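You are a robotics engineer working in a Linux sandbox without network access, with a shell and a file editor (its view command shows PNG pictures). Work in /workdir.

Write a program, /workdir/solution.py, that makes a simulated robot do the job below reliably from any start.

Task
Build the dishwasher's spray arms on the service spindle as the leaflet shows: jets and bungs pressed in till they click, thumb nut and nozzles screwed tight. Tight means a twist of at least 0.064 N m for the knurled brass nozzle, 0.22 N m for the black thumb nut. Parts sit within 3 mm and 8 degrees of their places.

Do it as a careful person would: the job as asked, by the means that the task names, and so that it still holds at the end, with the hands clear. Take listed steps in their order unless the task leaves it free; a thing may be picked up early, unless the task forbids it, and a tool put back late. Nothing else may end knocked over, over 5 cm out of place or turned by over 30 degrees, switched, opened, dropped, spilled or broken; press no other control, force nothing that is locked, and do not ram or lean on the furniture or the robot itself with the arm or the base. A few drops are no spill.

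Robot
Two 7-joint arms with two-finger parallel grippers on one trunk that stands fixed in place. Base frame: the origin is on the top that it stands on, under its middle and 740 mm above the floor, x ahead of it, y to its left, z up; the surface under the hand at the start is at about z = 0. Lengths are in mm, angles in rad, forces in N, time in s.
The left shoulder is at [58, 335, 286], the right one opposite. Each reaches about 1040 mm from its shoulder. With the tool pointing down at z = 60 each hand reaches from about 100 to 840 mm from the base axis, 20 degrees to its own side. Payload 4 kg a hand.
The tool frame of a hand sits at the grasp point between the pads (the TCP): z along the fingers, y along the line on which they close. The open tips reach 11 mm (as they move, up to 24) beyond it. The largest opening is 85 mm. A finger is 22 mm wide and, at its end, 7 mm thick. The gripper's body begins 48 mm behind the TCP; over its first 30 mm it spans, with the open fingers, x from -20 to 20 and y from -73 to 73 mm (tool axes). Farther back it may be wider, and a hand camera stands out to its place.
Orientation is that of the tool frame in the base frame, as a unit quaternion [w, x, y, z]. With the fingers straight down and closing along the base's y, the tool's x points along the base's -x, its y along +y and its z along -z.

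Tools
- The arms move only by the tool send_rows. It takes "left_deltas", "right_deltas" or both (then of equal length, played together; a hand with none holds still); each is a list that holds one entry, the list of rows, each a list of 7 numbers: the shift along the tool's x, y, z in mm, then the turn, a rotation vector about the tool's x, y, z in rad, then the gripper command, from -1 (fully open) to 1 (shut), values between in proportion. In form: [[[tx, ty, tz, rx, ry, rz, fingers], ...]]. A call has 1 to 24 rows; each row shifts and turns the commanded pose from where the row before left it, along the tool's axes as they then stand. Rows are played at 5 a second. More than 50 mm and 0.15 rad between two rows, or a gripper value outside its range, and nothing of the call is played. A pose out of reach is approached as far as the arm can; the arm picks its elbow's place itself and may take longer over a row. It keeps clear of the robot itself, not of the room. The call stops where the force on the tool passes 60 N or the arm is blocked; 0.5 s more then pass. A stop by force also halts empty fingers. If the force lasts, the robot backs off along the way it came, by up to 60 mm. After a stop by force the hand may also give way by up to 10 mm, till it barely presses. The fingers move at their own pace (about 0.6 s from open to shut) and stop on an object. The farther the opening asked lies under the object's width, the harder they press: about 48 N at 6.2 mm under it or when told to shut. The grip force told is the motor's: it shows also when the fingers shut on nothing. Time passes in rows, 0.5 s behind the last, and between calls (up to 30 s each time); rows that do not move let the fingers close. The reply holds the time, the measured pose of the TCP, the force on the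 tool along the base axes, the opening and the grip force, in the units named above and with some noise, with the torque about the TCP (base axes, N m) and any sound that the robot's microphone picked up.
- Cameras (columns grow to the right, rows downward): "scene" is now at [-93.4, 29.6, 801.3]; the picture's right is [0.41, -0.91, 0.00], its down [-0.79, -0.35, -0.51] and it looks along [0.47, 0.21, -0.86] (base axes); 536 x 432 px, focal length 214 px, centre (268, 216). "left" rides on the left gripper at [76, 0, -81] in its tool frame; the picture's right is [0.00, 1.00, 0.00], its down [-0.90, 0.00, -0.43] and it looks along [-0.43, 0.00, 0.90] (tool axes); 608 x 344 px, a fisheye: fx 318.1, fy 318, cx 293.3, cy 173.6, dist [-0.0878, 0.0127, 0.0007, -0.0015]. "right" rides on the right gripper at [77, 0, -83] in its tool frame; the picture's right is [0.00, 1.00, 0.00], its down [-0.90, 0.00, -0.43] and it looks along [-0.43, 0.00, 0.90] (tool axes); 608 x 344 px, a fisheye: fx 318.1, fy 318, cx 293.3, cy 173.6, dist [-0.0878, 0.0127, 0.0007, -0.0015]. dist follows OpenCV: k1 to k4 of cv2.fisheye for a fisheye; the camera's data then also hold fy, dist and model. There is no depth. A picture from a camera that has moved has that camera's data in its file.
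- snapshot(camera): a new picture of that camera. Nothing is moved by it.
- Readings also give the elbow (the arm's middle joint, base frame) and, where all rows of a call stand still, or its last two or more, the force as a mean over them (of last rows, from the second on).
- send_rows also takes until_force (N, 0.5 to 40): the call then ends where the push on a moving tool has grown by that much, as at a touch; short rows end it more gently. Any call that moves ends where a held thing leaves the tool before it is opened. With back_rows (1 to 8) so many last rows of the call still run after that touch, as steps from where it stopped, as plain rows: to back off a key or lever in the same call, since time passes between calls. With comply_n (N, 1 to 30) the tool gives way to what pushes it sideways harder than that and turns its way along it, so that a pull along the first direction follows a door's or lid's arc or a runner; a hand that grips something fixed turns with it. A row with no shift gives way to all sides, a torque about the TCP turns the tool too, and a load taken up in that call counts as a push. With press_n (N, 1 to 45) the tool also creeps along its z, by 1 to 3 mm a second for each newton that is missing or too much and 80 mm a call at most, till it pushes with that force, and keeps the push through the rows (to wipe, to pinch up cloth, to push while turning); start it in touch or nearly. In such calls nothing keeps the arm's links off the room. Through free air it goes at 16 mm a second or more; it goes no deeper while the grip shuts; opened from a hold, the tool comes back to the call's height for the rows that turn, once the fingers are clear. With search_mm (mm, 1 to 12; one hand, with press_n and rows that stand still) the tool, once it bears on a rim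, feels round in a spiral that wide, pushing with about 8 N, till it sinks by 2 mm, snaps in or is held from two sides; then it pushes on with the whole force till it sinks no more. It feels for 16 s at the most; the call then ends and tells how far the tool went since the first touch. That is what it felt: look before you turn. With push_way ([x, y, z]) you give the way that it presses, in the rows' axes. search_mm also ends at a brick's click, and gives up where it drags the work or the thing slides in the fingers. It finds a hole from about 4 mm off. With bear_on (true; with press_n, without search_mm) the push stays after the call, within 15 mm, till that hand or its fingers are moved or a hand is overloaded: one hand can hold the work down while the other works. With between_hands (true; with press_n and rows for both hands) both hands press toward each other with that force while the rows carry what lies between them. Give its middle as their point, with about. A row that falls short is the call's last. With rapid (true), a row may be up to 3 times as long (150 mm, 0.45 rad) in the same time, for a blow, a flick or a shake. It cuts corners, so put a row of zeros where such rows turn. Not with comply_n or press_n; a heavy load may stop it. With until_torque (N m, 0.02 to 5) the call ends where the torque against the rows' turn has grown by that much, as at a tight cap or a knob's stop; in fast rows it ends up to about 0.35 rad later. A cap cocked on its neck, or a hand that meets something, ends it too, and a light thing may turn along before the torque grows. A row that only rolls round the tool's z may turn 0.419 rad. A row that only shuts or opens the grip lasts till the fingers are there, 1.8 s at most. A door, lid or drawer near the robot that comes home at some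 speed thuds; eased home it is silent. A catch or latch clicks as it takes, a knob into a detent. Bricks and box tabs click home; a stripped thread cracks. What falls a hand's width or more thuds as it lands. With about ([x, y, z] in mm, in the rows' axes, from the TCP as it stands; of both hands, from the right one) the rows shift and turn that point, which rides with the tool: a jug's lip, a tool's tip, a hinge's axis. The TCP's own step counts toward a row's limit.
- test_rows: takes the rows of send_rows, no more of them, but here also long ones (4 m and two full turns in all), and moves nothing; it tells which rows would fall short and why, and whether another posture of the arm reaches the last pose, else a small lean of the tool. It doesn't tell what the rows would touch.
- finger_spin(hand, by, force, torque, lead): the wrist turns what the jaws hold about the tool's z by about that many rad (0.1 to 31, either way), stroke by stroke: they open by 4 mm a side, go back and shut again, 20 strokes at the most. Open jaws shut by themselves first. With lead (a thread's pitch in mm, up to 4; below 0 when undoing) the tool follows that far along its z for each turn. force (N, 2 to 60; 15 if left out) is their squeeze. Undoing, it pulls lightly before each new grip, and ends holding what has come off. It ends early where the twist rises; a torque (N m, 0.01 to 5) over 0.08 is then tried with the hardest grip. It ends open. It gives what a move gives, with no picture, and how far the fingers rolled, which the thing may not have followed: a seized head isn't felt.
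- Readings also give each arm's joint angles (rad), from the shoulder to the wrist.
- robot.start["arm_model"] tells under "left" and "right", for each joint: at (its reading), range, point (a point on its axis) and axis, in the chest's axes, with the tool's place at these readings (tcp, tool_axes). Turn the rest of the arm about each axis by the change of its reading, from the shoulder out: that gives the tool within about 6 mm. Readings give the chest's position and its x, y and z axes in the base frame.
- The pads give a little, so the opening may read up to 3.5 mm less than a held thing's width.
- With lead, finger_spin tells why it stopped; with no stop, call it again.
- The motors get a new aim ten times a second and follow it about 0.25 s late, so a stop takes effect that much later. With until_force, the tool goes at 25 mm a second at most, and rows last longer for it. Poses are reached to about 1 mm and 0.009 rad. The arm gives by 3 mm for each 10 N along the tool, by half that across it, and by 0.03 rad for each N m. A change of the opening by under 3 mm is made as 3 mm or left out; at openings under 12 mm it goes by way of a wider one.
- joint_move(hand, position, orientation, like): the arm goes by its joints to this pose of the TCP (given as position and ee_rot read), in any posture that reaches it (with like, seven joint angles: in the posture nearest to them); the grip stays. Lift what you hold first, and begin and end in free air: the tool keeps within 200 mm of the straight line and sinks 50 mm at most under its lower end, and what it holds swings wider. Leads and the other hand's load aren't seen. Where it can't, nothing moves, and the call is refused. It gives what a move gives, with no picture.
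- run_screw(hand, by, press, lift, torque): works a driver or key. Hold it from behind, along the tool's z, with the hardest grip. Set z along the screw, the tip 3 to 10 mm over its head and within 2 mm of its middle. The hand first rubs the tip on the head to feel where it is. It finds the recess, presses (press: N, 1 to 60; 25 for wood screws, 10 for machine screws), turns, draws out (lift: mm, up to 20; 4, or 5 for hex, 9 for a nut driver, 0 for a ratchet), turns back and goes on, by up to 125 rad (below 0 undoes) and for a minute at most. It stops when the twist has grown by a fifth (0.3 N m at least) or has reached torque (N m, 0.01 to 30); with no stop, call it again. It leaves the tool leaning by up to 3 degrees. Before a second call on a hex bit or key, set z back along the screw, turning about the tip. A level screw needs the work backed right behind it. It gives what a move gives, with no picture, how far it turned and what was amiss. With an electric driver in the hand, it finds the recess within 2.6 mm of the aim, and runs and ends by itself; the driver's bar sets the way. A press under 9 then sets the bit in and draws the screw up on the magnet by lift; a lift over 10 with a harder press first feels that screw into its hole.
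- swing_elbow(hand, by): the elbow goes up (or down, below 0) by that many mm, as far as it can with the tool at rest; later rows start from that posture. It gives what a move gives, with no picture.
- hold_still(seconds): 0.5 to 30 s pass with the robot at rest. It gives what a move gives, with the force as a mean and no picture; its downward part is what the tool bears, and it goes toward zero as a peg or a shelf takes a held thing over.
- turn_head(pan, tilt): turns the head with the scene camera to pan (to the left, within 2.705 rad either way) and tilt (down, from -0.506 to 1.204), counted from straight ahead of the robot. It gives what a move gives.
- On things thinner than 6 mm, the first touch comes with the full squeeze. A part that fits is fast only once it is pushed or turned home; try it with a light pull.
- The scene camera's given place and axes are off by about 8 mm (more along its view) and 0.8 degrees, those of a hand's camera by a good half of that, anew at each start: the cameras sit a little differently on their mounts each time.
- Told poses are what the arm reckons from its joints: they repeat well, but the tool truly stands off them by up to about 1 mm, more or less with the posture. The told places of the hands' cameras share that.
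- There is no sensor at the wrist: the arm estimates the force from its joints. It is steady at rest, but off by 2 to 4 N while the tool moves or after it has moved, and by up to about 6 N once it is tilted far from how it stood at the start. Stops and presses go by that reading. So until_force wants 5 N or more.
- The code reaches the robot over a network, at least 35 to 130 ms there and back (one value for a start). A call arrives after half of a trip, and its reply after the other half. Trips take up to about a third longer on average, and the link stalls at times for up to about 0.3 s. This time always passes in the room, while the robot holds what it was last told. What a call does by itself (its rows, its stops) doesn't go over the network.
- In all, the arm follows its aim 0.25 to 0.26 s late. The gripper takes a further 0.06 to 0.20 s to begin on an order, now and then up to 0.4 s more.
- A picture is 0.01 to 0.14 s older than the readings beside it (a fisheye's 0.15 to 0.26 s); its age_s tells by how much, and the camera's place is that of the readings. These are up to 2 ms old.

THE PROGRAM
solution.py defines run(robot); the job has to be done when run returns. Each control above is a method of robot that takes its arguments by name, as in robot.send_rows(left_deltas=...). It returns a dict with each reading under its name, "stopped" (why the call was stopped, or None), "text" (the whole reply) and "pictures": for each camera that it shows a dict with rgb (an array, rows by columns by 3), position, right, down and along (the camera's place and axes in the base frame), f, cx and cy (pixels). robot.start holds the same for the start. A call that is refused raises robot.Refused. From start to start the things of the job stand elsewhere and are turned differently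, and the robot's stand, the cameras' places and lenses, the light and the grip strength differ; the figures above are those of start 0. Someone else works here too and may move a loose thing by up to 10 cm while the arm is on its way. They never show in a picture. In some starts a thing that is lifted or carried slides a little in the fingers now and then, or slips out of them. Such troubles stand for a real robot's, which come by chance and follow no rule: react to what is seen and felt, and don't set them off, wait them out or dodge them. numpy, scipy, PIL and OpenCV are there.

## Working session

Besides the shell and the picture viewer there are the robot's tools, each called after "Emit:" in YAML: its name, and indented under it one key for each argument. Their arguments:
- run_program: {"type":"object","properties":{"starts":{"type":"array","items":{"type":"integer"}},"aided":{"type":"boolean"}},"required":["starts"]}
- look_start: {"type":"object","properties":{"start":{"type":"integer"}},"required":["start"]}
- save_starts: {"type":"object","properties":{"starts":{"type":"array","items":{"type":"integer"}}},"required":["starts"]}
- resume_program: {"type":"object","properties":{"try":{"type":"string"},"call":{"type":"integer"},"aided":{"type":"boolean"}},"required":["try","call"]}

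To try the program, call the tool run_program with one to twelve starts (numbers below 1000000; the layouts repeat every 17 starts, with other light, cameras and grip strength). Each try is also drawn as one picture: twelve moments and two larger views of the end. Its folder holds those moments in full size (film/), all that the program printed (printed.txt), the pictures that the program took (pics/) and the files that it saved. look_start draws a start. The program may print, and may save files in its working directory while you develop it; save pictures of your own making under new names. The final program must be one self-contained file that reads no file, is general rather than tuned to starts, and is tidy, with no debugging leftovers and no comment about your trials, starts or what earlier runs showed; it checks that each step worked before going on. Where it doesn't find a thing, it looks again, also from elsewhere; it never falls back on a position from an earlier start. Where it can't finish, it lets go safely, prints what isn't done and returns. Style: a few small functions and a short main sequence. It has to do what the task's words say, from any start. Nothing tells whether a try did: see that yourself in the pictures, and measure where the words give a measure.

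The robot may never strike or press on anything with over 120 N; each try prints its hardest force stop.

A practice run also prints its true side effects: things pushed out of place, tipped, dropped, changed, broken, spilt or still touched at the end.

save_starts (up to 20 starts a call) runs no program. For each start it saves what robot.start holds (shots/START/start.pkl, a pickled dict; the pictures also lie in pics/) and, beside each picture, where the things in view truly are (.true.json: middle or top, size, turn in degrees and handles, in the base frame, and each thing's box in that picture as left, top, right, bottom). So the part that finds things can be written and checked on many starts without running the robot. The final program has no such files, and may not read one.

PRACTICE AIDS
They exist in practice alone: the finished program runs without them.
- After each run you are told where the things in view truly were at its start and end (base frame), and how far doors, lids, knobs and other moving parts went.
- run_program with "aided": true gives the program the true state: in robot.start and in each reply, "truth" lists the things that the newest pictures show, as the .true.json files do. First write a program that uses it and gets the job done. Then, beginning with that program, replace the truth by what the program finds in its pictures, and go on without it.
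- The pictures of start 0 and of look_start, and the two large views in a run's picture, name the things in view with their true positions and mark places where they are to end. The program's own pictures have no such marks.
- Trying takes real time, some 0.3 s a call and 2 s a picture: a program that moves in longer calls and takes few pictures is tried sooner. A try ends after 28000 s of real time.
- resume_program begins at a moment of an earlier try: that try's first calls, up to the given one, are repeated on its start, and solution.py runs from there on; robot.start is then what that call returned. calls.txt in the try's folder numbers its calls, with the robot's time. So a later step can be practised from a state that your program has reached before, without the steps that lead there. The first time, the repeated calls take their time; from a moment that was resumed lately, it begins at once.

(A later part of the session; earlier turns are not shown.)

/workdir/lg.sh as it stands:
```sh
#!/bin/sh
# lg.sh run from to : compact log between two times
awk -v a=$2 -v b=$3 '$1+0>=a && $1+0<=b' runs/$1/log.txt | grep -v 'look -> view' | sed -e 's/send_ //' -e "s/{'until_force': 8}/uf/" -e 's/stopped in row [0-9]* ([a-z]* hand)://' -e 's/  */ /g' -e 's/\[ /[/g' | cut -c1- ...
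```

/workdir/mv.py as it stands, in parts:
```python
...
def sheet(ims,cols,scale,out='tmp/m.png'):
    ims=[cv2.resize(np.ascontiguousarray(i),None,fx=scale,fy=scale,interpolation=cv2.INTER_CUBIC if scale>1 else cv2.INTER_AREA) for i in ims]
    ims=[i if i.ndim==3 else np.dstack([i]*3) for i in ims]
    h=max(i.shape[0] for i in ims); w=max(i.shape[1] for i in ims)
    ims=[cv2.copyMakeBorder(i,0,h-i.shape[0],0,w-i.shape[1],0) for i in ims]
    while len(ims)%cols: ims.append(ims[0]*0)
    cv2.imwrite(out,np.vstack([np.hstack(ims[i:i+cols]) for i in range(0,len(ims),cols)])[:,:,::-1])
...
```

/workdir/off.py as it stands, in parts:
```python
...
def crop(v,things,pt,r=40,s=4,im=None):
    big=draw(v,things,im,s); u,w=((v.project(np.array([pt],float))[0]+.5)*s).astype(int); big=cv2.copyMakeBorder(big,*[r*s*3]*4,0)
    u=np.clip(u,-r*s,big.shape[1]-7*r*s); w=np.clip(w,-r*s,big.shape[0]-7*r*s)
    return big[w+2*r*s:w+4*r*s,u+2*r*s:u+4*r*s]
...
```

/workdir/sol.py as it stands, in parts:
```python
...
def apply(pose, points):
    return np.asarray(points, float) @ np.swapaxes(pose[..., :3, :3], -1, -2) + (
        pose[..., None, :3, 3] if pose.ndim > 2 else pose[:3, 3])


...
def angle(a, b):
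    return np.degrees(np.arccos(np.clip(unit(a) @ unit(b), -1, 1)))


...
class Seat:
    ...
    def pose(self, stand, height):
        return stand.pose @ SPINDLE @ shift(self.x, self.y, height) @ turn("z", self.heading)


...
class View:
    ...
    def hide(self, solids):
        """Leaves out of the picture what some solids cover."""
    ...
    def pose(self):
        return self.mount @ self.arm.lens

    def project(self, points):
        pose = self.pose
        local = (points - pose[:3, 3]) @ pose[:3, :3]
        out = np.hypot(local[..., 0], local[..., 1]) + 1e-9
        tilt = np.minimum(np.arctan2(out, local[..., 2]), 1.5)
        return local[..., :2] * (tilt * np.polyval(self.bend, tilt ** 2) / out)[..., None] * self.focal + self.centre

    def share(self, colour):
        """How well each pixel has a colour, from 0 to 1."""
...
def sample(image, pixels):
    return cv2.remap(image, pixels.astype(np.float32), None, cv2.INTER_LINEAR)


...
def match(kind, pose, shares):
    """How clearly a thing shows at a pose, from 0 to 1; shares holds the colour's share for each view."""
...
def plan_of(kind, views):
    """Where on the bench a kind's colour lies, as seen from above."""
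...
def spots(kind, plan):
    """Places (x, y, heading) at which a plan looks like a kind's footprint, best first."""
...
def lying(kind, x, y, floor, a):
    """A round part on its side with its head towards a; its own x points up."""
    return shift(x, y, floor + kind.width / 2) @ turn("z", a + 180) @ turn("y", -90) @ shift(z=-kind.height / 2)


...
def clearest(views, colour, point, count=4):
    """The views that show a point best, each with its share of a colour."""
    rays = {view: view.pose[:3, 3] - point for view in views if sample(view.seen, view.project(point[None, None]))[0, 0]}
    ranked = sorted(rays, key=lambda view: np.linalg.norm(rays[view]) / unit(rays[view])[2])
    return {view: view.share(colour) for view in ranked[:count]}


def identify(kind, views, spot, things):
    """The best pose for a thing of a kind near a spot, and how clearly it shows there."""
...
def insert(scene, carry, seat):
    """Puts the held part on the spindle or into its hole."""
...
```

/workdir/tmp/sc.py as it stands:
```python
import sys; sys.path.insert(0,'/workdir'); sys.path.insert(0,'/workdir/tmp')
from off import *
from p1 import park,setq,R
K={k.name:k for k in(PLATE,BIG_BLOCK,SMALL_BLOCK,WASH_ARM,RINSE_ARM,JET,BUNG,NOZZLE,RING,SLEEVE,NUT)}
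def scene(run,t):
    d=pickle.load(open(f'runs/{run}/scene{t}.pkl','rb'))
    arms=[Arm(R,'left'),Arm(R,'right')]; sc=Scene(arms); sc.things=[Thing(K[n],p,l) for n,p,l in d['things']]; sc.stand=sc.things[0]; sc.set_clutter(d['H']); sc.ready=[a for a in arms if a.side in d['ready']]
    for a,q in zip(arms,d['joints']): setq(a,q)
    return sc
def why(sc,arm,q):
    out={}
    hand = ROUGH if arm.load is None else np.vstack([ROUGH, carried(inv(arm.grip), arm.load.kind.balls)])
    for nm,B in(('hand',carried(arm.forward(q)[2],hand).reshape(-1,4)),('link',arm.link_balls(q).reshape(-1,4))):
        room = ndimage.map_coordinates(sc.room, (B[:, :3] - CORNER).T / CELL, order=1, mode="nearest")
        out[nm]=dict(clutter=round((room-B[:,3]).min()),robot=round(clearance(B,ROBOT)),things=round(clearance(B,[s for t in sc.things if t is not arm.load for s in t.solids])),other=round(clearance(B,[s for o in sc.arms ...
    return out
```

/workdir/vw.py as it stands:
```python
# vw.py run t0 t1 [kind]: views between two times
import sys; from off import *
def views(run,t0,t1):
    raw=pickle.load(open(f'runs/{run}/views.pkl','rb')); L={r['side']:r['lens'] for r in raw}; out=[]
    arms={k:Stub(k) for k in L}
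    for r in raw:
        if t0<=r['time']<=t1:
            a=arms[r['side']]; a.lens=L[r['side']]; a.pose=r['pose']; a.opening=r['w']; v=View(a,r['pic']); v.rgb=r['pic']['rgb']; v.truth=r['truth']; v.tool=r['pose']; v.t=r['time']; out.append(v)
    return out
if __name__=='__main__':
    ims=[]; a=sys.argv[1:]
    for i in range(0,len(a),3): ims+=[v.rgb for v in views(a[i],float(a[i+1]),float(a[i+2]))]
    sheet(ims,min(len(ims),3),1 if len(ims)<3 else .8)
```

```bash
cd /workdir; echo --44 bung; ./lg.sh 026_start44 640 725 190 | cut -c1-190; echo --44 nut;  ./lg.sh 026_start44 1030 1250 250 | grep -v '#[0-9]* [lr] \['
```

```text
--44 bung
 649.2 #313 r {'press_n': 12, 'search_mm': 7} [388.7 116.6 88.9] F [-1.3 -1.3 11.6] w 20.7 the right tool went since the first touch: [-1.6, -0.1, -2.0]
 650.0 #314 r uf [388.7 116.6 88.9] F [-1.3 -1.1 11.6] w 20.7 
 651.5 #315 r [388.6 116.6 88.8] F [0.2 0.2 1.5] w 35.3 
 652.7 #316 r [388.4 114.9 94.3] F [-0.1 -0.1 2.2] w 35.3 
 654.0 #317 r [388.6 115.4 171.5] F [-0.2 0.6 2. ] w 35.3 
 654.0 press_home ('bung', 0, 146)
 655.1 #318 joint r [390.7 115.9 178.9] F [1.2 -0.3 0.2] w 35.3 
 656.2 #319 r [390.8 115.5 111.8] F [0.7 0.4 1.4] w 0.0 
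 657.9 #320 r uf [390.8 116. 100.9] F [1.3 0.1 2.3] w 0.0 FORCE
 659.2 #321 r uf [390.7 115.7 100.9] F [1.2 -0.9 2.1] w 0.0 FORCE
 661.3 #322 r {'press_n': 25} [392.4 117.4 100.2] F [-1.5 -3.2 25.1] w 0.0 
 663.5 #323 r {'press_n': 35} [392.5 117.6 100. ] F [-3.6 -6.5 35. ] w 0.0 
 665.6 #324 r {'press_n': 45} [392.8 117.7 99.7] F [-6.1 -9. 46.4] w 0.0 
 667.4 #325 r [392.8 117.9 99.6] F [-6.7 -10.1 49.8] w 0.0 
 668.3 #326 r [392.9 117.9 99.8] F [-2.6 -4.3 31.9] w 0.0 
 669.5 #327 r [390.4 116. 148.7] F [-0.3 -0.8 1.2] w 0.0 
 669.5 !! SETBACK the bung does not click
 670.6 #328 r [390.2 116.4 161.1] F [0.2 0.3 1.2] w 0.0 
 671.3 #329 r [389.9 115.5 178.3] F [-0.2 2.4 2.1] w 0.0 
 671.3 fit_part ('bung', 0, 146)
 671.3 press_home ('bung', 0, 146)
 672.5 #330 joint r [390.8 115.9 179.3] F [-0.6 0.4 1.7] w 0.0 
 673.7 #331 r [390.7 115.6 111.6] F [-1.2 0. 2.3] w 0.0 
 675.3 #332 r uf [390.3 115.5 100.5] F [-0.8 -1.3 3. ] w 0.0 FORCE
 676.8 #333 r uf [390.3 115.7 100.5] F [-1.3 -0.2 2.7] w 0.0 FORCE
 678.9 #334 r {'press_n': 25} [390.8 116.4 100. ] F [-6.4 -6.1 24.4] w 0.0 
 681.1 #335 r {'press_n': 35} [390.9 116.4 99.8] F [-8.9 -9.9 36.1] w 0.0 
 683.2 #336 r {'press_n': 45} [391. 116.5 99.5] F [-9.7 -12.2 44.1] w 0.0 
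 685.1 #337 r [391.1 116.5 99.3] F [-10.6 -13.9 48.9] w 0.0 
 686.1 #338 r [391.1 116.5 99.5] F [-6.3 -7.6 29.4] w 0.0 
 687.2 #339 r [390.5 115.5 149.5] F [0. 0.5 1.8] w 0.0 
 687.2 !! SETBACK the bung does not click
 688.2 #340 r [390.4 115.5 162. ] F [0.8 0.9 0.4] w 0.0 
 688.9 #341 r [389.9 116.1 179.7] F [-0.3 -1.1 2.1] w 0.0 
 688.9 fit_part ('bung', 0, 146)
 688.9 press_home ('bung', 0, 146)
 690.0 #342 joint r [390.5 115.7 178.8] F [-0.1 0.1 1. ] w 0.0 
 691.2 #343 r [390.6 115.6 112.3] F [0.4 -0.7 2.5] w 0.0 
 693.1 #344 r uf [390.9 115.7 100.1] F [-1.6 -0.5 4.2] w 0.0 FORCE
 694.0 #345 r uf [391.2 116.1 100. ] F [-1.4 -0.6 10.4] w 0.0 
 696.2 #346 r {'press_n': 25} [391.2 116. 99.6] F [-3.4 -4.3 25. ] w 0.0 
 698.3 #347 r {'press_n': 35} [391.4 116.2 99.3] F [-5.7 -7.6 35.2] w 0.0 
 700.5 #348 r {'press_n': 45} [391.5 116.3 99.2] F [-8. -10.7 45. ] w 0.0 
 702.2 #349 r [391.6 116.3 99.1] F [-9.2 -12.5 50.2] w 0.0 
 703.3 #350 r [391.6 116.3 99.3] F [-4.9 -6.3 30.5] w 0.0 
 704.5 #351 r [390.9 114.9 151.2] F [0.6 -0.7 1.2] w 0.0 
 704.5 !! SETBACK the bung does not click
 705.6 #352 r [391.2 115.6 163.3] F [-0.7 0.4 2.2] w 0.0 
 706.4 #353 r [390.9 115.6 178.4] F [-0.2 0. 2.6] w 0.0 
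 706.4 fit_part ('bung', 0, 146)
 706.4 press_home ('bung', 0, 146)
 707.5 #354 joint r [391.1 115.6 178.6] F [0.1 -0.9 1.3] w 0.0 
 708.7 #355 r [390.2 115.7 112.6] F [0.1 -0.3 1.4] w 0.0 
 710.7 #356 r uf [390.7 115.4 100. ] F [-0.6 -0.1 3.2] w 0.0 FORCE
 711.6 #357 r uf [391. 115.8 99.9] F [-1.1 -2.1 8.6] w 0.0 
 713.8 #358 r {'press_n': 25} [391.2 115.9 99.6] F [-5. -7.5 25.9] w 0.0 
 715.9 #359 r {'press_n': 35} [391.3 115.9 99.5] F [-5.8 -10.3 35.6] w 0.0 
 718.0 #360 r {'press_n': 45} [391.4 115.9 99.3] F [-7.8 -12.9 44. ] w 0.0 
 719.8 #361 r [391.2 114.6 95.4] F [-8.4 -14.2 42.8] w 0.0 heard: snap
 720.8 #362 r [391.2 114.7 95.5] F [-4. -8.1 24.2] w 0.0 
 721.9 #363 r [391.1 115.2 154. ] F [-0.8 0.1 0.2] w 0.0 
 722.8 #364 r [391.1 115.2 166.7] F [-0.5 0.7 2.2] w 0.0 
 723.6 #365 r [390.9 115.8 178.7] F [-1.5 0.1 1.5] w 0.0 
 723.6 fit_part ('bung', 0, -146)
 723.6 plan_building -> bung [409.3 364.9 11. ] tilt 0 hd 101.0 by right tilt 18/18 grip 0.4 cost 0.6/0.5 spare 14/14 to [392. -172.9 92.8] (2.4s)
 723.6 take [406.3 362.3 36.7]
--44 nut
 1083.6 #479 finge r {'by': 25, 'force': 15, 'lead': 1.5, 'torque': 0.4} [389.8 -29.2 141. ] F [1.1 -0.1 1.3] w 48.7 fingers rolled: 13.265 | strokes: 5
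 1144.0 #480 finge r {'by': 25, 'force': 15, 'lead': 1.5, 'torque': 0.4} [390.7 -28.3 138.9] F [1.8 -0.3 1.9] w 48.7 fingers rolled: 12.566 | strokes: 5
 1203.9 #481 finge r {'by': 25, 'force': 15, 'lead': 1.5, 'torque': 0.4} [389.3 -29.8 135.9] F [1.2 -0.5 2.4] w 48.7 fingers rolled: 12.566 | strokes: 5
 1206.5 !! SETBACK the thumb nut does not screw tight
 1206.5 fit_part ('thumb nut', 0, 0)
 1206.5 screw_tight ('thumb nut', 0, 0)
 1209.7 #485 joint r [390.5 -30.1 199.5] F [2. -0.3 2.2] w 48.7 
 1212.4 #487 r uf [390. -30.1 139. ] F [-0.5 0.4 3. ] w 48.7 
```

```bash
cd /workdir; ./lg.sh 026_start44 880 1290 220 | cut -c1-220 | awk '$1<970 || $1>1205' | head -50; grep -h "finge" runs/026_start4[235]/log.txt | sed -e 's/  */ /g' -e "s/{'by': 25, 'force': 15, //" | cut -c1-170 | head -40
```

```text
 885.9 #441 joint l [416. -29.9 178.4] F [-1.8 1.4 0.3] w 25.5 
 886.9 #442 l [414.6 -30.9 152.7] F [-1.1 -0.6 1.6] w 25.5 
 888.5 #443 l uf [414.9 -30.7 144.2] F [-1.5 0.5 2.1] w 25.5 FORCE
 889.6 #444 l uf [415. -31. 143.9] F [-0.8 -0.1 0. ] w 25.5 FORCE
 893.7 #445 l {'press_n': 12, 'search_mm': 7} [417.7 -32.3 127.2] F [0. -0.5 2.6] w 25.5 the left tool went since the first touch: [2.1, -0.9, -16.7] | it sank and bears again, or is held from two sides; the commanded po
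 894.9 #446 l uf [417.8 -32.2 127.2] F [-0.5 -0.3 3. ] w 25.5 FORCE
 899.9 #447 l {'press_n': 12, 'search_mm': 7} [419.6 -30.4 114. ] F [-2.2 0.2 2.5] w 25.5 the left tool went since the first touch: [1.9, 1.7, -13.1] | it sank and bears again, or is held from two sides; the commanded po
 900.6 #448 l uf [419.6 -30.4 114. ] F [-2.5 0.3 4.6] w 25.5 
 902.0 #449 l [419.6 -30.3 111.8] F [-0.7 -1.2 1.5] w 41.7 
 902.9 #450 l [419.1 -30.2 124.1] F [-2.6 -0.4 0. ] w 41.7 
 904.1 #451 l [419.3 -30.1 178.6] F [-1.5 -1.2 2.6] w 41.7 
 904.1 fit_part ('thumb nut', 0, 0)
 904.1 plan_building -> thumb nut [504.8 -44.7 8.9] tilt 0 hd 152.8 by right tilt 18/18 grip 0.4 cost 2.0/0.8 spare 7/14 to [393.1 -32.7 141.4] (2.6s)
 904.1 take [507.4 -47.4 29.3]
 909.7 #452 joint l [517.9 413. 338.7] F [-0.9 -0.5 1. ] w 41.7 
 912.1 #453 joint l [239.3 699.7 340. ] F [-1.3 -1.2 0.8] w 41.7 
 913.6 #454 joint r [235.1 -694.8 421.1] F [0.5 0.2 1.7] w 0.0 
 916.3 #455 joint r [518. -458.8 331.5] F [-1. 0.6 2. ] w 0.0 
 919.0 #456 joint r [507.3 -48. 256.8] F [-0.8 -0.9 0.9] w 0.0 
 921.0 #457 joint r [507.9 -48. 177.2] F [0.1 0. 2.3] w 0.0 
 922.6 #458 r [507. -46.9 74.2] F [-0.4 -0.1 0.5] w 41.7 
 922.6 close_look -> thumb nut [504. -42.8 8.9] tilt 0 hd 145.5 moved [-0.9 2. -0. ] (0.1s)
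 924.0 #460 r [505.7 -45.5 53. ] F [-0.6 0. 1.7] w 41.7 
 925.7 #461 r uf [506.9 -45.4 30.3] F [1.1 -0.5 3.1] w 41.7 
 927.1 #462 r [507.1 -45.6 30.7] F [-0.8 -1.5 4. ] w 33.6 
 928.3 #463 r [506.8 -45.2 42.3] F [-0.8 -0.6 1.6] w 33.6 
 930.0 #464 r [506.6 -45.3 176.4] F [-0.1 -0.3 2.1] w 32.8 
 930.0 insert ('thumb nut', 0, 0, array([393.1, -32.7, 141.4]))
 931.5 #465 joint r [392.8 -32.2 201.6] F [-1.2 -1. 2.3] w 32.8 
 932.4 #466 r [393.9 -33.6 156.9] F [-0.8 1.2 3. ] w 32.8 
 933.7 #467 r uf [393.9 -33.5 154.8] F [-1.4 -1.7 1.5] w 32.8 FORCE
 934.8 #468 r uf [393.7 -33.4 154.9] F [-1.6 0.2 1.6] w 32.8 FORCE
 942.8 #469 r {'press_n': 12, 'search_mm': 7} [387.3 -26.9 145.1] F [-0.8 -0.3 3.5] w 32.8 the right tool went since the first touch: [-6.6, 6.1, -9.8] | it sank and bears again, or is held from two sides; the commanded 
 943.9 #470 r uf [387.3 -26.9 145.1] F [-0.5 -0.7 2.7] w 32.8 FORCE
 944.9 #471 r [387.2 -26.9 144.9] F [-0.5 -0.8 2.1] w 47.9 
 945.8 #472 r [387.2 -27.2 157.5] F [-0.3 0. 1.9] w 47.9 
 946.5 #473 r [386.9 -27. 175.1] F [0.1 -0.5 0.5] w 47.9 
 946.5 screw_tight ('thumb nut', 0, 0)
 949.3 #474 joint r [390.2 -30.5 199.8] F [-1. -0.1 1.6] w 47.9 
 950.3 #475 r [390.5 -29.7 160.7] F [1.7 0.2 2.8] w 47.9 
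 952.0 #476 r uf [390. -30.2 139.1] F [0.7 -0.6 3. ] w 47.9 
 953.7 #477 r [389.2 -26.7 140.6] F [0.1 4. 4. ] w 35.3 
 1205.6 #483 r [388.9 -30.2 148.5] F [0. -0.5 1.3] w 48.7 
 1206.5 #484 r [389.5 -30.1 176.8] F [0.8 -0.6 1.2] w 48.7 
 1206.5 !! SETBACK the thumb nut does not screw tight
 1206.5 fit_part ('thumb nut', 0, 0)
 1206.5 screw_tight ('thumb nut', 0, 0)
 1209.7 #485 joint r [390.5 -30.1 199.5] F [2. -0.3 2.2] w 48.7 
 1210.7 #486 r [390.6 -30.9 161. ] F [0.2 -1.1 2.4] w 48.7 
 1212.4 #487 r uf [390. -30.1 139. ] F [-0.5 0.4 3. ] w 48.7 
 1018.8 #469 finge l 'lead': 1.5, 'torque': 0.4} [390.3 -29.3 136.8] F [-3. 0.6 -0.6] w 50.8 fingers rolled: 13.788 | strokes: 5
 1078.5 #470 finge l 'lead': 1.5, 'torque': 0.4} [390.1 -30. 134.1] F [-2.7 1. -0.3] w 50.4 fingers rolled: 12.566 | strokes: 5
 1144.5 #471 finge l 'lead': 1.5, 'torque': 0.4} [390.3 -30.1 132.5] F [-3.6 0.7 -0.5] w 49.9 fingers rolled: 10.996 | strokes: 6 | stopped: the twist at the wrist rose t
 1156.5 #472 finge l 'lead': 1.5, 'torque': 0.4} [390. -30.4 132.1] F [-2.1 0.8 -1.1] w 48.8 fingers rolled: 0.017 | strokes: 2 | stopped: the twist at the wrist rose to 
 1299.6 #511 finge l 'lead': 1, 'torque': 0.15} [473.1 -29.3 130.5] F [-3.9 1.5 -1.1] w 28.3 fingers rolled: 16.581 | strokes: 6
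 1324.0 #512 finge l 'lead': 1, 'torque': 0.15} [473.4 -28.1 129.2] F [-1.2 0.8 -0.9] w 28.3 fingers rolled: 2.077 | strokes: 3 | stopped: the twist at the wrist rose to 
 1335.4 #513 finge l 'lead': 1, 'torque': 0.15} [473.8 -27.8 129.2] F [-4.8 -0.6 -2.4] w 28.1 fingers rolled: 0.035 | strokes: 2 | stopped: the twist at the wrist rose to
 1471.2 #555 finge l 'lead': 1, 'torque': 0.15} [306.3 -29.7 129.6] F [-2. 0.2 -0.4] w 28.3 fingers rolled: 14.137 | strokes: 6
 1508.3 #556 finge l 'lead': 1, 'torque': 0.15} [306.6 -29.8 129. ] F [-2.4 2.1 -0.7] w 28.3 fingers rolled: 4.835 | strokes: 4 | stopped: the twist at the wrist rose to 
 1519.7 #557 finge l 'lead': 1, 'torque': 0.15} [307. -29.5 128.9] F [-2.1 0.7 -1.4] w 28.3 fingers rolled: 0.035 | strokes: 2 | stopped: the twist at the wrist rose to t
 916.2 #427 finge l 'lead': 1.5, 'torque': 0.4} [390. 569.9 136.4] F [2.4 0.8 0.1] w 50.3 fingers rolled: 15.01 | strokes: 6
 976.0 #428 finge l 'lead': 1.5, 'torque': 0.4} [390.4 570.3 134.1] F [-1.9 0.4 -0.3] w 50.0 fingers rolled: 12.566 | strokes: 5
 1040.9 #429 finge l 'lead': 1.5, 'torque': 0.4} [389.6 570. 132.8] F [ 1. 1.1 -0.9] w 49.6 fingers rolled: 9.652 | strokes: 6 | stopped: the twist at the wrist rose to t
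 1053.0 #430 finge l 'lead': 1.5, 'torque': 0.4} [389.4 570.2 132.7] F [-0.2 1.6 -0.7] w 49.0 fingers rolled: 0.017 | strokes: 2 | stopped: the twist at the wrist rose to
 1164.1 #459 finge l 'lead': 1, 'torque': 0.15} [472.9 569.5 130.1] F [0.2 1. 0.8] w 27.9 fingers rolled: 15.533 | strokes: 6
 1198.7 #460 finge l 'lead': 1, 'torque': 0.15} [472.9 569.4 129.9] F [ 2. 3.1 -1.8] w 27.9 fingers rolled: 3.368 | strokes: 4 | stopped: the twist at the wrist rose to t
 1210.3 #461 finge l 'lead': 1, 'torque': 0.15} [472.9 569.3 129.9] F [ 0.6 -0.6 -1.5] w 28.6 fingers rolled: 0.035 | strokes: 2 | stopped: the twist at the wrist rose to
 1336.7 #501 finge l 'lead': 1, 'torque': 0.15} [305.9 569.8 129.9] F [ 1.5 0.6 -1.5] w 28.6 fingers rolled: 13.963 | strokes: 5
 1373.0 #502 finge l 'lead': 1, 'torque': 0.15} [306.3 569.9 128.9] F [ 2.5 1.2 -0.9] w 27.9 fingers rolled: 4.73 | strokes: 4 | stopped: the twist at the wrist rose to t
 1384.7 #503 finge l 'lead': 1, 'torque': 0.15} [306.2 570.3 128.8] F [ 0.4 0. -2.4] w 28.6 fingers rolled: 0.035 | strokes: 2 | stopped: the twist at the wrist rose to t
 896.6 #409 finge r 'lead': 1.5, 'torque': 0.4} [390.3 69.8 136.7] F [1. 0.2 0. ] w 50.0 fingers rolled: 15.01 | strokes: 6
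 956.2 #410 finge r 'lead': 1.5, 'torque': 0.4} [389.8 70.4 134.7] F [ 1.1 0.3 -0.8] w 48.9 fingers rolled: 12.566 | strokes: 5
 1022.0 #411 finge r 'lead': 1.5, 'torque': 0.4} [390. 69.8 132.2] F [0.9 1. 0.2] w 48.9 fingers rolled: 10.088 | strokes: 6 | stopped: the twist at the wrist rose to the
 1033.7 #412 finge r 'lead': 1.5, 'torque': 0.4} [390. 69.7 132. ] F [ 0.8 -0.1 -0.9] w 48.9 fingers rolled: 0.017 | strokes: 2 | stopped: the twist at the wrist rose to 
 1145.0 #440 finge r 'lead': 1, 'torque': 0.15} [472.7 70. 129.1] F [1.7 0.5 0.3] w 28.4 fingers rolled: 17.977 | strokes: 6
 1167.3 #441 finge r 'lead': 1, 'torque': 0.15} [472.9 70.1 128.7] F [ 1.5 0.9 -0.9] w 28.4 fingers rolled: 0.559 | strokes: 2 | stopped: the twist at the wrist rose to t
 1276.4 #469 finge r 'lead': 1, 'torque': 0.15} [306.4 69.6 129.1] F [ 1. 0. -0.5] w 28.4 fingers rolled: 17.977 | strokes: 6
 1298.7 #470 finge r 'lead': 1, 'torque': 0.15} [306.7 70.1 129.8] F [0.5 1.1 0.2] w 28.4 fingers rolled: 0.716 | strokes: 2 | stopped: the twist at the wrist rose to the
```

```bash
cd /workdir; echo --41a; ./lg.sh 026_start41 100 140 170; echo --41b; ./lg.sh 026_start41 1110 1180 200| grep -v 'joint'; echo --42; ./lg.sh 026_start42 800 842 200; echo --43; ./lg.sh 026_start43 735 800 200 | grep -v joint
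```

```text
--41a
 110.4 #42 joint r [352.8 -23.5 172.9] F [3. 0.9 -1.3] w 85.3 
 111.7 #43 r [353.1 -24.5 79.5] F [3.2 0.6 -0.8] w 37.7 
 111.7 close_look -> jet [348.5 -13.9 16. ] tilt 90 hd 25.3 moved [-0.2 2. 0. ] (0.2s)
 113.2 #45 r [351.9 -22.3 64.1] F [2.9 1. -1.5] w 37.7 
 115.4 #46 r uf [353. -21.2 34.9] F [3.1 0.5 -1. ] w 37.7 
 116.5 #47 r [352.9 -21.3 34.8] F [3. 0.4 -0.9] w 0.0 
 117.5 #48 r [352.9 -21.3 34.8] F [3. 0.5 -1. ] w 38.0 
 117.5 !! SETBACK the fingers missed the jet
 118.5 #49 r [352.9 -21.9 46.8] F [3.2 -0.2 -0.7] w 38.0 
 120.2 #50 r [352.3 -22.1 172.3] F [3.3 0.2 -2.6] w 38.0 
 120.2 seek ('jet', array([348.5, -13.9, 16. ]))
 126.7 #51 joint r [334.5 28.8 200.2] F [0.9 -0.5 1.5] w 38.0 
 127.8 #52 r [334.5 28.7 200.1] F [0.5 -0.7 1.5] w 85.3 
 134.0 #54 joint r [390.6 -23.5 188.5] F [0.9 -1.2 -0.1] w 85.3 
 134.7 #55 r [390.6 -23.5 188.3] F [0.7 -1.2 -0.2] w 85.3 
 134.7 seek -> jet [400. -83.9 16. ] tilt 90 hd -49.0 (0.3s)
 134.7 plan_moving -> jet [304.1 49.4 16. ] tilt 90 hd 143.5 by right tilt 10/10 grip 0.2 cost 0.4/2.3 spare 14/14 to [389.4 -309. 27. ] (1.8s)
 134.7 take [303.2 50.1 35. ]
--41b
 1110.0 #472 finge l {'by': 25, 'force': 15, 'lead': 1.5, 'torque': 0.4} [340.5 20.4 132.8] F [0.5 1.4 0.2] w 48.9 fingers rolled: 0.017 | strokes: 2 | stopped: the twist at the wrist rose to the torq
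 1110.8 #473 l [340.4 20.4 132.7] F [0.5 1.3 0.1] w 48.9 
 1111.7 #474 l [340.3 20.1 145.2] F [-0.3 1.5 0. ] w 48.9 
 1112.7 #475 l [340.6 20.4 176.4] F [-0.6 2.2 -0.5] w 48.9 
 1112.7 fit_part ('nozzle', 83, 0)
 1112.7 plan_building -> nozzle [450. 259.9 9.4] tilt 90 hd -0.0 by left tilt 10/80 grip 0.0 cost 0.8/1.0 spare 14/14 to [428.8 36.3 122.5] (0.8s)
 1112.7 take [439. 259.9 26.9]
 1119.8 #477 l [438.4 260.2 71.3] F [-0.3 -0.1 1.4] w 32.8 
 1119.8 close_look -> nozzle [450.9 251.4 9.4] tilt 90 hd -0.0 moved [0.9 -8.6 0. ] (0.1s)
 1119.8 !! SETBACK the nozzle has shifted
 1121.2 #479 l [438.7 259.8 83.6] F [-0.8 0.5 -0.3] w 32.8 
 1122.5 #480 l [438.2 260.2 178.4] F [0.3 1. 0. ] w 32.8 
 1122.5 fit_part ('nozzle', 83, 0)
 1122.5 plan_building -> nozzle [450.9 251.4 9.4] tilt 90 hd -0.0 by left tilt 10/80 grip 0.0 cost 0.4/1.1 spare 14/14 to [428.8 36.3 122.5] (0.7s)
 1122.5 take [439.9 251.4 26.9]
 1125.7 #482 l [439.9 251.6 71.7] F [0.7 1.9 0.9] w 32.8 
 1125.7 !! SETBACK the nozzle lies otherwise
 1127.3 #484 l [439.7 252. 83.4] F [-0.5 0.9 0.4] w 32.8 
 1128.6 #485 l [439.6 252.2 178.5] F [0. 1.4 0.1] w 32.8 
 1128.6 fit_part ('nozzle', 83, 0)
 1128.6 plan_building -> nozzle [449.5 251.5 9.4] tilt 90 hd 179.9 by left tilt 16/74 grip 0.0 cost 0.4/0.9 spare 14/14 to [431.9 35.5 124.7] (0.8s)
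 1128.6 take [462.7 251.5 27.5]
 1138.7 #487 l [462.4 252. 72.5] F [-1.1 1.5 0.3] w 32.8 
 1138.7 close_look -> nozzle [448.4 251.7 9.4] tilt 90 hd -179.5 moved [-1.1 0.2 0. ] (0.1s)
 1139.9 #489 l [461.3 252. 58.4] F [-0.8 1.6 0.9] w 32.8 
 1142.1 #490 l uf [461.8 251.6 27.4] F [-0.5 1.8 0.6] w 32.8 
 1143.0 #491 l [461.8 251.6 27.5] F [-0.1 1.6 0.6] w 18.7 
 1144.2 #492 l [461.7 252.1 40.1] F [-0.7 0.7 -0.2] w 18.7 
 1146.0 #493 l [462.4 252.1 178.8] F [-0.9 1.3 -0.8] w 18.7 
 1146.0 insert ('nozzle', 83, 0, array([431.9, 35.5, 124.7]))
 1156.1 #496 l [432. 35.3 139.6] F [1. 2.6 5.1] w 18.7 
 1158.3 #498 l uf [431.7 35.3 127.6] F [1.3 3.6 5.7] w 18.7 FORCE
 1159.5 #499 l uf [432. 35.5 127.6] F [2.6 3.5 5.7] w 18.7 FORCE
 1176.7 #500 l {'press_n': 12, 'search_mm': 7} [435.8 30.7 126.8] F [3.6 3.8 10.2] w 18.7 the left tool went since the first touch: [4.0, -4.3, -0.5]
 1177.9 #501 l uf [434.6 31. 127.1] F [3.1 2.1 4.9] w 18.7 FORCE
 1177.9 !! SETBACK the nozzle does not go down
 1178.9 #502 l [434.1 31. 139. ] F [1.8 1.8 3.7] w 18.7 
 1179.6 #503 l [433.8 30.8 161.1] F [2.1 3.4 3.1] w 18.7 
 1179.6 put_down [462.7 251.5 27.5]
--42
 813.3 #404 r {'press_n': 12, 'search_mm': 7} [435.8 -30.3 124.2] F [0. 1.6 2.6] w 25.3 the right tool went since the first touch: [4.8, -1.6, -15.8] | it sank and bears again, or is held from two sid
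 814.4 #405 r uf [435.8 -30.3 124.2] F [-0.8 1. 2.3] w 25.3 FORCE
 831.6 #406 r {'press_n': 12, 'search_mm': 7} [436.4 -30.1 123.5] F [0.3 2.5 4.2] w 25.3 the right tool went since the first touch: [0.5, 0.1, -0.8]
 831.6 wiggle 
 833.7 #407 r {'press_n': 6, 'about': [17.63, 0.0, 45.58]} [436.4 -29.8 123.5] F [2.1 4.8 5.1] w 25.3 
 835.9 #408 r {'press_n': 6, 'about': [17.63, 0.0, 45.58]} [436.5 -30.3 123.5] F [-0.2 3.8 2.8] w 25.3 
 838.0 #409 r {'press_n': 6, 'about': [17.63, 0.0, 45.58]} [436.5 -29.4 123.3] F [0. 1.1 5.9] w 25.3 
 840.2 #410 r {'press_n': 6, 'about': [17.63, 0.0, 45.58]} [436.1 -30.8 123.5] F [1.1 7.1 4.8] w 25.3 
 841.4 #411 r uf [436.1 -30.8 123.4] F [-0.4 5.5 -0.7] w 25.3 FORCE
 841.4 !! SETBACK the rinse arm does not go down
--43
 740.1 #377 l [393.1 568.9 157.1] F [1.1 0.4 -1.3] w 33.7 
 741.7 #378 l uf [393.6 568.3 148. ] F [-0.6 0.1 -1.6] w 33.7 FORCE
 742.8 #379 l uf [393.9 568.3 148. ] F [-0.3 0.3 -2.7] w 33.7 FORCE
 760.0 #380 l {'press_n': 12, 'search_mm': 7} [395.4 574.6 147.9] F [-2.7 -0.7 7.2] w 33.7 the left tool went since the first touch: [1.4, 6.2, 0.0]
 761.2 #381 l uf [396. 573.8 147.8] F [0.5 0.8 -1.6] w 33.7 FORCE
 761.2 !! SETBACK the thumb nut does not go down
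 762.1 #382 l [396.6 573.3 159.9] F [0.3 0.7 -2.2] w 33.7 
 762.9 #383 l [396.1 573.2 176.9] F [0.4 1. -2.8] w 33.7 
 762.9 put_down [269.8 499.5 29.3]
 769.4 #385 l [269. 499.5 47.5] F [0.4 1.8 -0.6] w 33.7 
 771.0 #386 l uf [270.7 499.7 29.2] F [-1.4 1.7 1. ] w 33.7 
 771.9 #387 l [270.7 499.9 28.1] F [-0.5 2.5 -1. ] w 48.3 
 772.9 #388 l [270.9 500.4 40.6] F [-0.5 1.3 -2. ] w 48.3 
 774.7 #389 l [270.7 500.3 176.1] F [1.4 1.2 -0.8] w 48.3 
 774.7 seek ('thumb nut', array([270.1, 495.8, 9. ]))
 776.8 #391 l [264. 538.9 187.9] F [0.4 0.2 0.1] w 85.3 
 782.3 #394 l [310.4 479.8 188.3] F [0.3 2. 0.1] w 85.3 
 782.3 seek -> thumb nut [351.1 608.3 25. ] tilt 90 hd 177.7 (0.4s)
 782.3 fit_part ('thumb nut', 0, 0)
 782.3 plan_building -> None (0.5s)
 782.3 plan_moving -> thumb nut [351.1 608.3 25. ] tilt 90 hd 177.7 by left tilt 55/55 grip 3.3 cost 4.0/4.7 spare 14/14 to [258.7 696.5 23.3] (6.5s)
 782.3 take [340. 615.3 31.3]
 798.1 #398 l [297.8 641.8 76.5] F [0. 3.7 1.8] w 52.4 
 798.1 !! SETBACK the thumb nut is no longer there
 799.6 #400 l [297.5 641.9 88.7] F [0.9 1.9 1.8] w 52.4 
```

```bash
cd /workdir; cat > tmp/n1.py <<'E'
import sys; sys.path.insert(0,'/workdir')
from vw import *
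ims=[]
def show(run,t0,t1,kind,x,y,hds,fl=0):
    V=views(run,t0,t1); 
    for v in V:
        sh={v:v.share(kind.colour)}
        for hd in hds:
            p=fit(kind,lying(kind,x,y,fl,hd),sh,(6,4,3,1.5)); print(run,round(v.t),hd,apply(p,kind.middle),'%.2f'%match(kind,p,sh))
            if hd==hds[0]: ims.append(crop(v,[],[x,y,9],30,3)); ims.append(crop(v,[(kind,p)],[x,y,9],30,3,np.dstack([np.uint8(sh[v]*255)]*3)))
show('026_start41',1119,1139,NOZZLE,450.5,251.5,(0,180))
show('026_start41',1362,1363,NOZZLE,99,-164,(36,-144))
show('026_start36',1020,1050,NOZZLE,522,180,(109,-71))
sheet(ims,8,1)
E
python3 tmp/n1.py; ./lg.sh 026_start36 1010 1060 200 | grep -v '#'
```

```text
026_start41 1120 0 [449.44 251.36   9.4 ] 0.93
026_start41 1120 180 [450.93 251.39   9.4 ] 0.92
026_start41 1126 0 [449.55 251.69   9.4 ] 0.94
026_start41 1126 180 [451.02 251.68   9.4 ] 0.92
026_start41 1139 0 [448.37 251.75   9.4 ] 0.95
026_start41 1139 180 [449.84 251.76   9.4 ] 0.97
026_start41 1362 36 [  98.67 -164.11    9.4 ] 0.94
026_start41 1362 -144 [  99.94 -163.23    9.4 ] 0.84
026_start36 1024 109 [522.  180.    9.4] 0.00
026_start36 1024 -71 [522.  180.    9.4] 0.00
026_start36 1037 109 [522.  180.    9.4] 0.00
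026_start36 1037 -71 [522.  180.    9.4] 0.00
026_start36 1048 109 [522.43 180.09   9.4 ] 0.82
026_start36 1048 -71 [521.93 181.63   9.4 ] 0.84
 1019.6 fit_part ('nozzle', 83, 0)
 1019.6 plan_building -> nozzle [298.8 -80.6 9.4] tilt 90 hd -18.0 by left tilt 16/74 grip 0.0 cost 0.4/0.7 spare 14/14 to [464.6 54.1 124.7] (0.8s)
 1019.6 take [286.2 -76.6 27.5]
 1024.4 !! SETBACK the nozzle lies otherwise
 1027.3 fit_part ('nozzle', 83, 0)
 1027.3 plan_building -> nozzle [296.5 -79.9 9.4] tilt 90 hd 160.2 by left tilt 21/69 grip 0.0 cost 0.4/0.8 spare 14/14 to [464.5 53.9 126.4] (0.8s)
 1027.3 take [310.5 -85. 27.7]
 1037.2 !! SETBACK the nozzle lies otherwise
 1040.2 fit_part ('nozzle', 83, 0)
 1040.2 plan_building -> nozzle [522.7 180.3 9.4] tilt 90 hd -69.0 by left tilt 10/80 grip 0.0 cost 0.3/0.7 spare 14/14 to [479.7 86.2 122.5] (0.8s)
 1040.2 take [518.8 190.6 26.9]
 1047.7 close_look -> nozzle [522.4 180.1 9.4] tilt 90 hd -71.9 moved [-0.3 -0.3 -0. ] (0.2s)
 1054.8 insert ('nozzle', 83, 0, array([479.7, 86.2, 122.5]))
```

View /workdir/tmp/m.png

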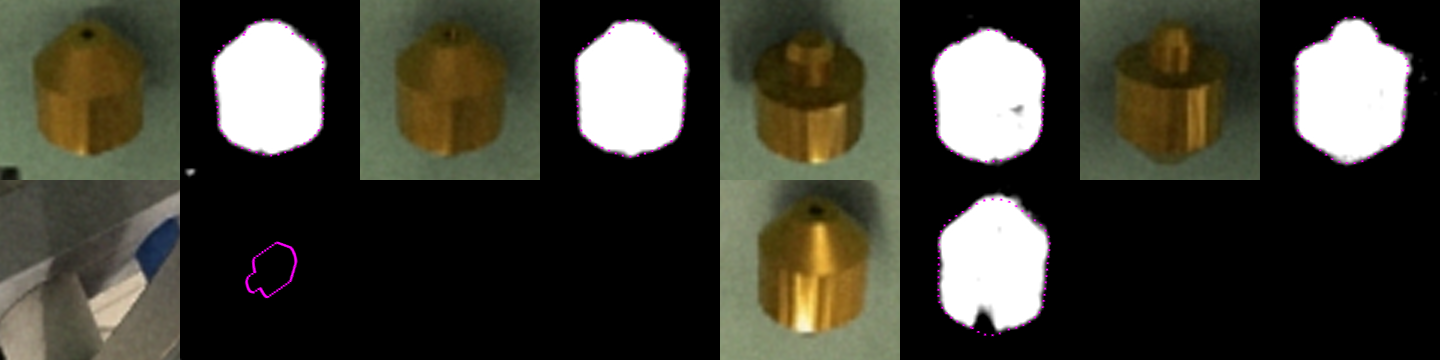

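```bash
cd /workdir; cat > tmp/n2.py <<'E'
import sys; sys.path.insert(0,'/workdir')
from vw import *
def misfit(view,share,kind,pose):
    c=view.project(apply(pose,kind.middle)[None])[0]; zoom=view.focal[0]/np.linalg.norm(view.pose[:3,3]-pose[:3,3])
    s=np.arange(-20,20.1,.5)*zoom; grid=np.stack(np.meshgrid(s,s),-1)+c
    m=np.zeros(grid.shape[:2],np.uint8)
    for piece in kind.pieces:
        px=(view.project(apply(pose,piece))-grid[0,0])/(.5*zoom)
        cv2.fillConvexPoly(m,cv2.convexHull((px*16).astype(np.int32)),1,cv2.LINE_8,4)
    d=(sample(share,grid)-cv2.GaussianBlur(m.astype(np.float32),(0,0),2/zoom))*sample(view.seen,grid)
    return (d**2).sum()/4
ims=[]
for run,t1,x,y,hd in(('026_start41',1363,99,-164,36),('026_start36',1040,298,-80,-19),('026_start36',1050,522,180,-71),('026_start42',100,340,-62,71),('026_start42',100,167,-85,141),('026_start43',100,202,452,146)):
    V=views(run,0,t1); print(run,x,y,hd); fl=8*((x,y)==(340,-62))
    sh=clearest(V,'brass',np.array([x,y,11.]),6)
    for v in sh:
        one={v:sh[v]}; ps=[fit(NOZZLE,lying(NOZZLE,x,y,fl,h),one,(6,4,3,1.5)) for h in(hd,hd+180)]
        ray=v.pose[:3,3]-[x,y,9]
        print('  t %4d d %3d axis angle %2d  match %.2f %.2f  misfit %.1f %.1f'%(v.t,np.linalg.norm(ray),min(angle(ray,ps[0][:3,2]),angle(-ray,ps[0][:3,2])),*[match(NOZZLE,p,one) for p in ps],*[misfit(v,sh[v],NOZZLE,p) for p in ps]))
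        ims.append(crop(v,[],[x,y,9],24,3))
sheet(ims,12,.9)
E
python3 tmp/n2.py
```

```text
026_start41 99 -164 36
  t 1362 d 164 axis angle 61  match 0.94 0.84  misfit 5.9 10.7
  t  772 d 300 axis angle 29  match 0.93 0.94  misfit 16.9 15.5
  t  656 d 346 axis angle 42  match 0.92 0.92  misfit 15.3 13.0
  t  381 d 349 axis angle 37  match 0.92 0.93  misfit 13.6 13.3
  t  486 d 350 axis angle 38  match 0.95 0.95  misfit 16.8 15.3
  t   70 d 518 axis angle 50  match 0.98 0.98  misfit 19.1 18.0
026_start36 298 -80 -19
  t 1024 d 165 axis angle 48  match 0.94 0.94  misfit 8.2 9.3
  t 1037 d 162 axis angle 44  match 0.95 0.95  misfit 9.3 7.4
  t  499 d 176 axis angle 44  match 0.82 0.81  misfit 7.8 10.2
  t  794 d 201 axis angle 47  match 0.90 0.88  misfit 7.4 8.6
  t   78 d 270 axis angle 71  match 0.68 0.75  misfit 41.8 40.5
  t   93 d 326 axis angle 71  match 0.80 0.92  misfit 29.3 23.0
026_start36 522 180 -71
  t 1047 d 166 axis angle 52  match 0.84 0.82  misfit 18.2 23.8
  t  649 d 202 axis angle 88  match 0.46 0.91  misfit 67.1 36.6
  t  140 d 193 axis angle 63  match 0.76 0.88  misfit 42.3 45.5
  t  543 d 195 axis angle 50  match 0.82 0.80  misfit 18.1 22.1
  t  112 d 221 axis angle 68  match 0.77 0.91  misfit 17.2 9.2
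  t   36 d 270 axis angle 73  match 0.70 0.88  misfit 67.4 65.4
026_start42 340 -62 71
  t   78 d 244 axis angle 87  match 0.31 0.38  misfit 97.1 103.8
  t   51 d 279 axis angle 84  match 0.39 0.42  misfit 132.2 127.8
  t   46 d 263 axis angle 67  match 0.42 0.40  misfit 63.9 70.0
  t   92 d 294 axis angle 73  match 0.35 0.43  misfit 71.3 69.7
  t   36 d 296 axis angle 51  match 0.55 0.54  misfit 114.2 103.4
  t   82 d 348 axis angle 60  match 0.46 0.58  misfit 117.3 98.2
026_start42 167 -85 141
  t   92 d 362 axis angle 50  match 0.98 0.98  misfit 10.7 11.8
  t   46 d 346 axis angle 44  match 0.96 0.96  misfit 12.4 13.6
  t   70 d 465 axis angle 72  match 0.95 0.85  misfit 19.1 24.4
  t   28 d 467 axis angle 75  match 0.92 0.82  misfit 22.9 26.5
  t   82 d 431 axis angle 75  match 0.93 0.76  misfit 13.6 21.9
  t   36 d 390 axis angle 79  match 0.87 0.69  misfit 20.6 30.0
026_start43 202 452 146
  t   15 d 458 axis angle 61  match 0.96 0.94  misfit 15.6 18.2
  t   19 d 522 axis angle 88  match 0.68 0.54  misfit 77.8 110.1
  t   22 d 623 axis angle 64  match 0.95 0.95  misfit 18.2 18.5
  t   30 d 624 axis angle 51  match 0.96 0.95  misfit 23.3 25.2
  t   24 d 661 axis angle 46  match 0.88 0.88  misfit 21.7 22.5
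  t   27 d 743 axis angle 32  match 0.97 0.97  misfit 26.3 27.9
```

View /workdir/tmp/m.png

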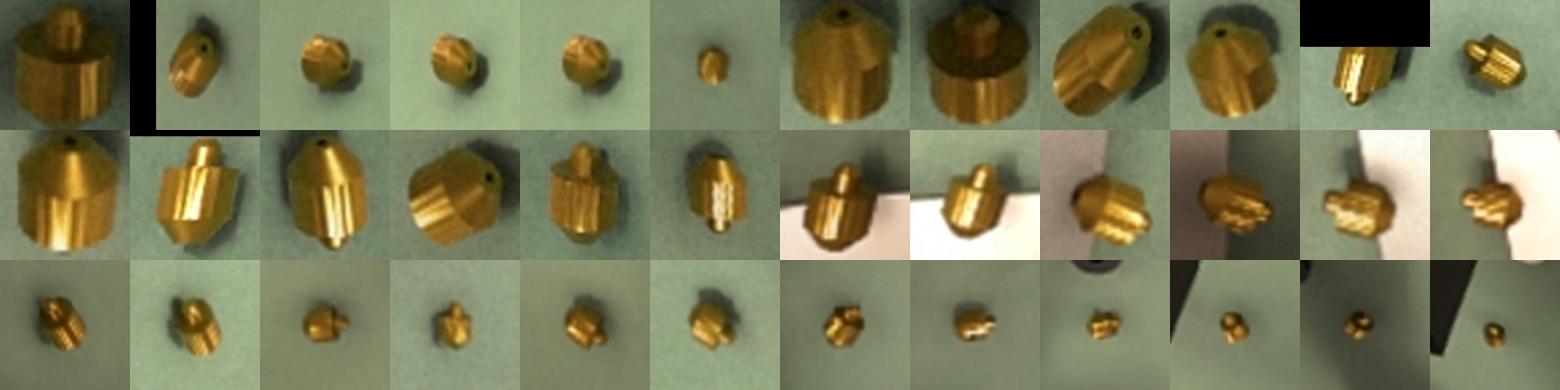

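```bash
cd /workdir; cat > tmp/n3.py <<'E'
import sys; sys.path.insert(0,'/workdir')
from vw import *
from sc import scene
sc=scene('026_start43',761); V=views('026_start43',776,783); ims=[]
for v in V: v.hide(sc.fixtures)
th=[t for t in sc.things if t.kind is not NUT]
for s in spots(NUT,plan_of(NUT,V))[:12]:
    if np.hypot(s[0]-270,s[1]-496)<190:
        p,q=identify(NUT,V,s,th); print(np.array(s),apply(p,NUT.middle),round(p[2,2],1),'%.2f'%q)
for v in V: ims+=[v.rgb,np.dstack([np.uint8(v.share('black')*255),np.uint8(v.share('black')*255),np.uint8(255-v.seen*255)])]
V=views('026_start42',50,79); V=[V[0],V[-1]] 
for v in V: ims+=[np.hstack([crop(v,[],[340,-62,17],43,4)[:,:304],crop(v,[],[340,-62,17],43,4,np.dstack([np.uint8(v.share('brass')*255)]*3))[:,:304]])]
sheet(ims,2,1)
E
python3 tmp/n3.py; grep -A16 "survey ->" runs/026_start42/log.txt | grep nozzle; grep "close_look -> nozzle" runs/026_start42/log.txt
```

```text
[272. 494.   0.] [272.17 494.51   8.95] 1.0 0.61
[352. 602.   0.] [351.05 608.31  25.  ] 0.0 0.63
[422. 582.   0.] [422. 582.  17.] 1.0 0.00
      nozzle [167.5 -85.    9.4] tilt 90 hd -36.4
      nozzle [339.7 -61.6  17.4] tilt 90 hd 160.9
 1167.9 close_look -> nozzle [168.4 -84.6   9.4] tilt 90 hd -39.4 moved [0.9 0.4 0. ]  (0.2s)
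 1195.1 close_look -> nozzle [181.1 -88.8   9.4] tilt 90 hd 119.7 moved [1.1 0.6 0. ]  (0.1s)
 1352.0 close_look -> nozzle [339.5 -60.6  17.4] tilt 90 hd 161.6 moved [-0.2  1.  -0. ]  (0.3s)
 1377.2 close_look -> nozzle [270.2 -58.2   9.4] tilt 90 hd 88.6 moved [ 0.2  1.2 -0. ]  (0.1s)
```

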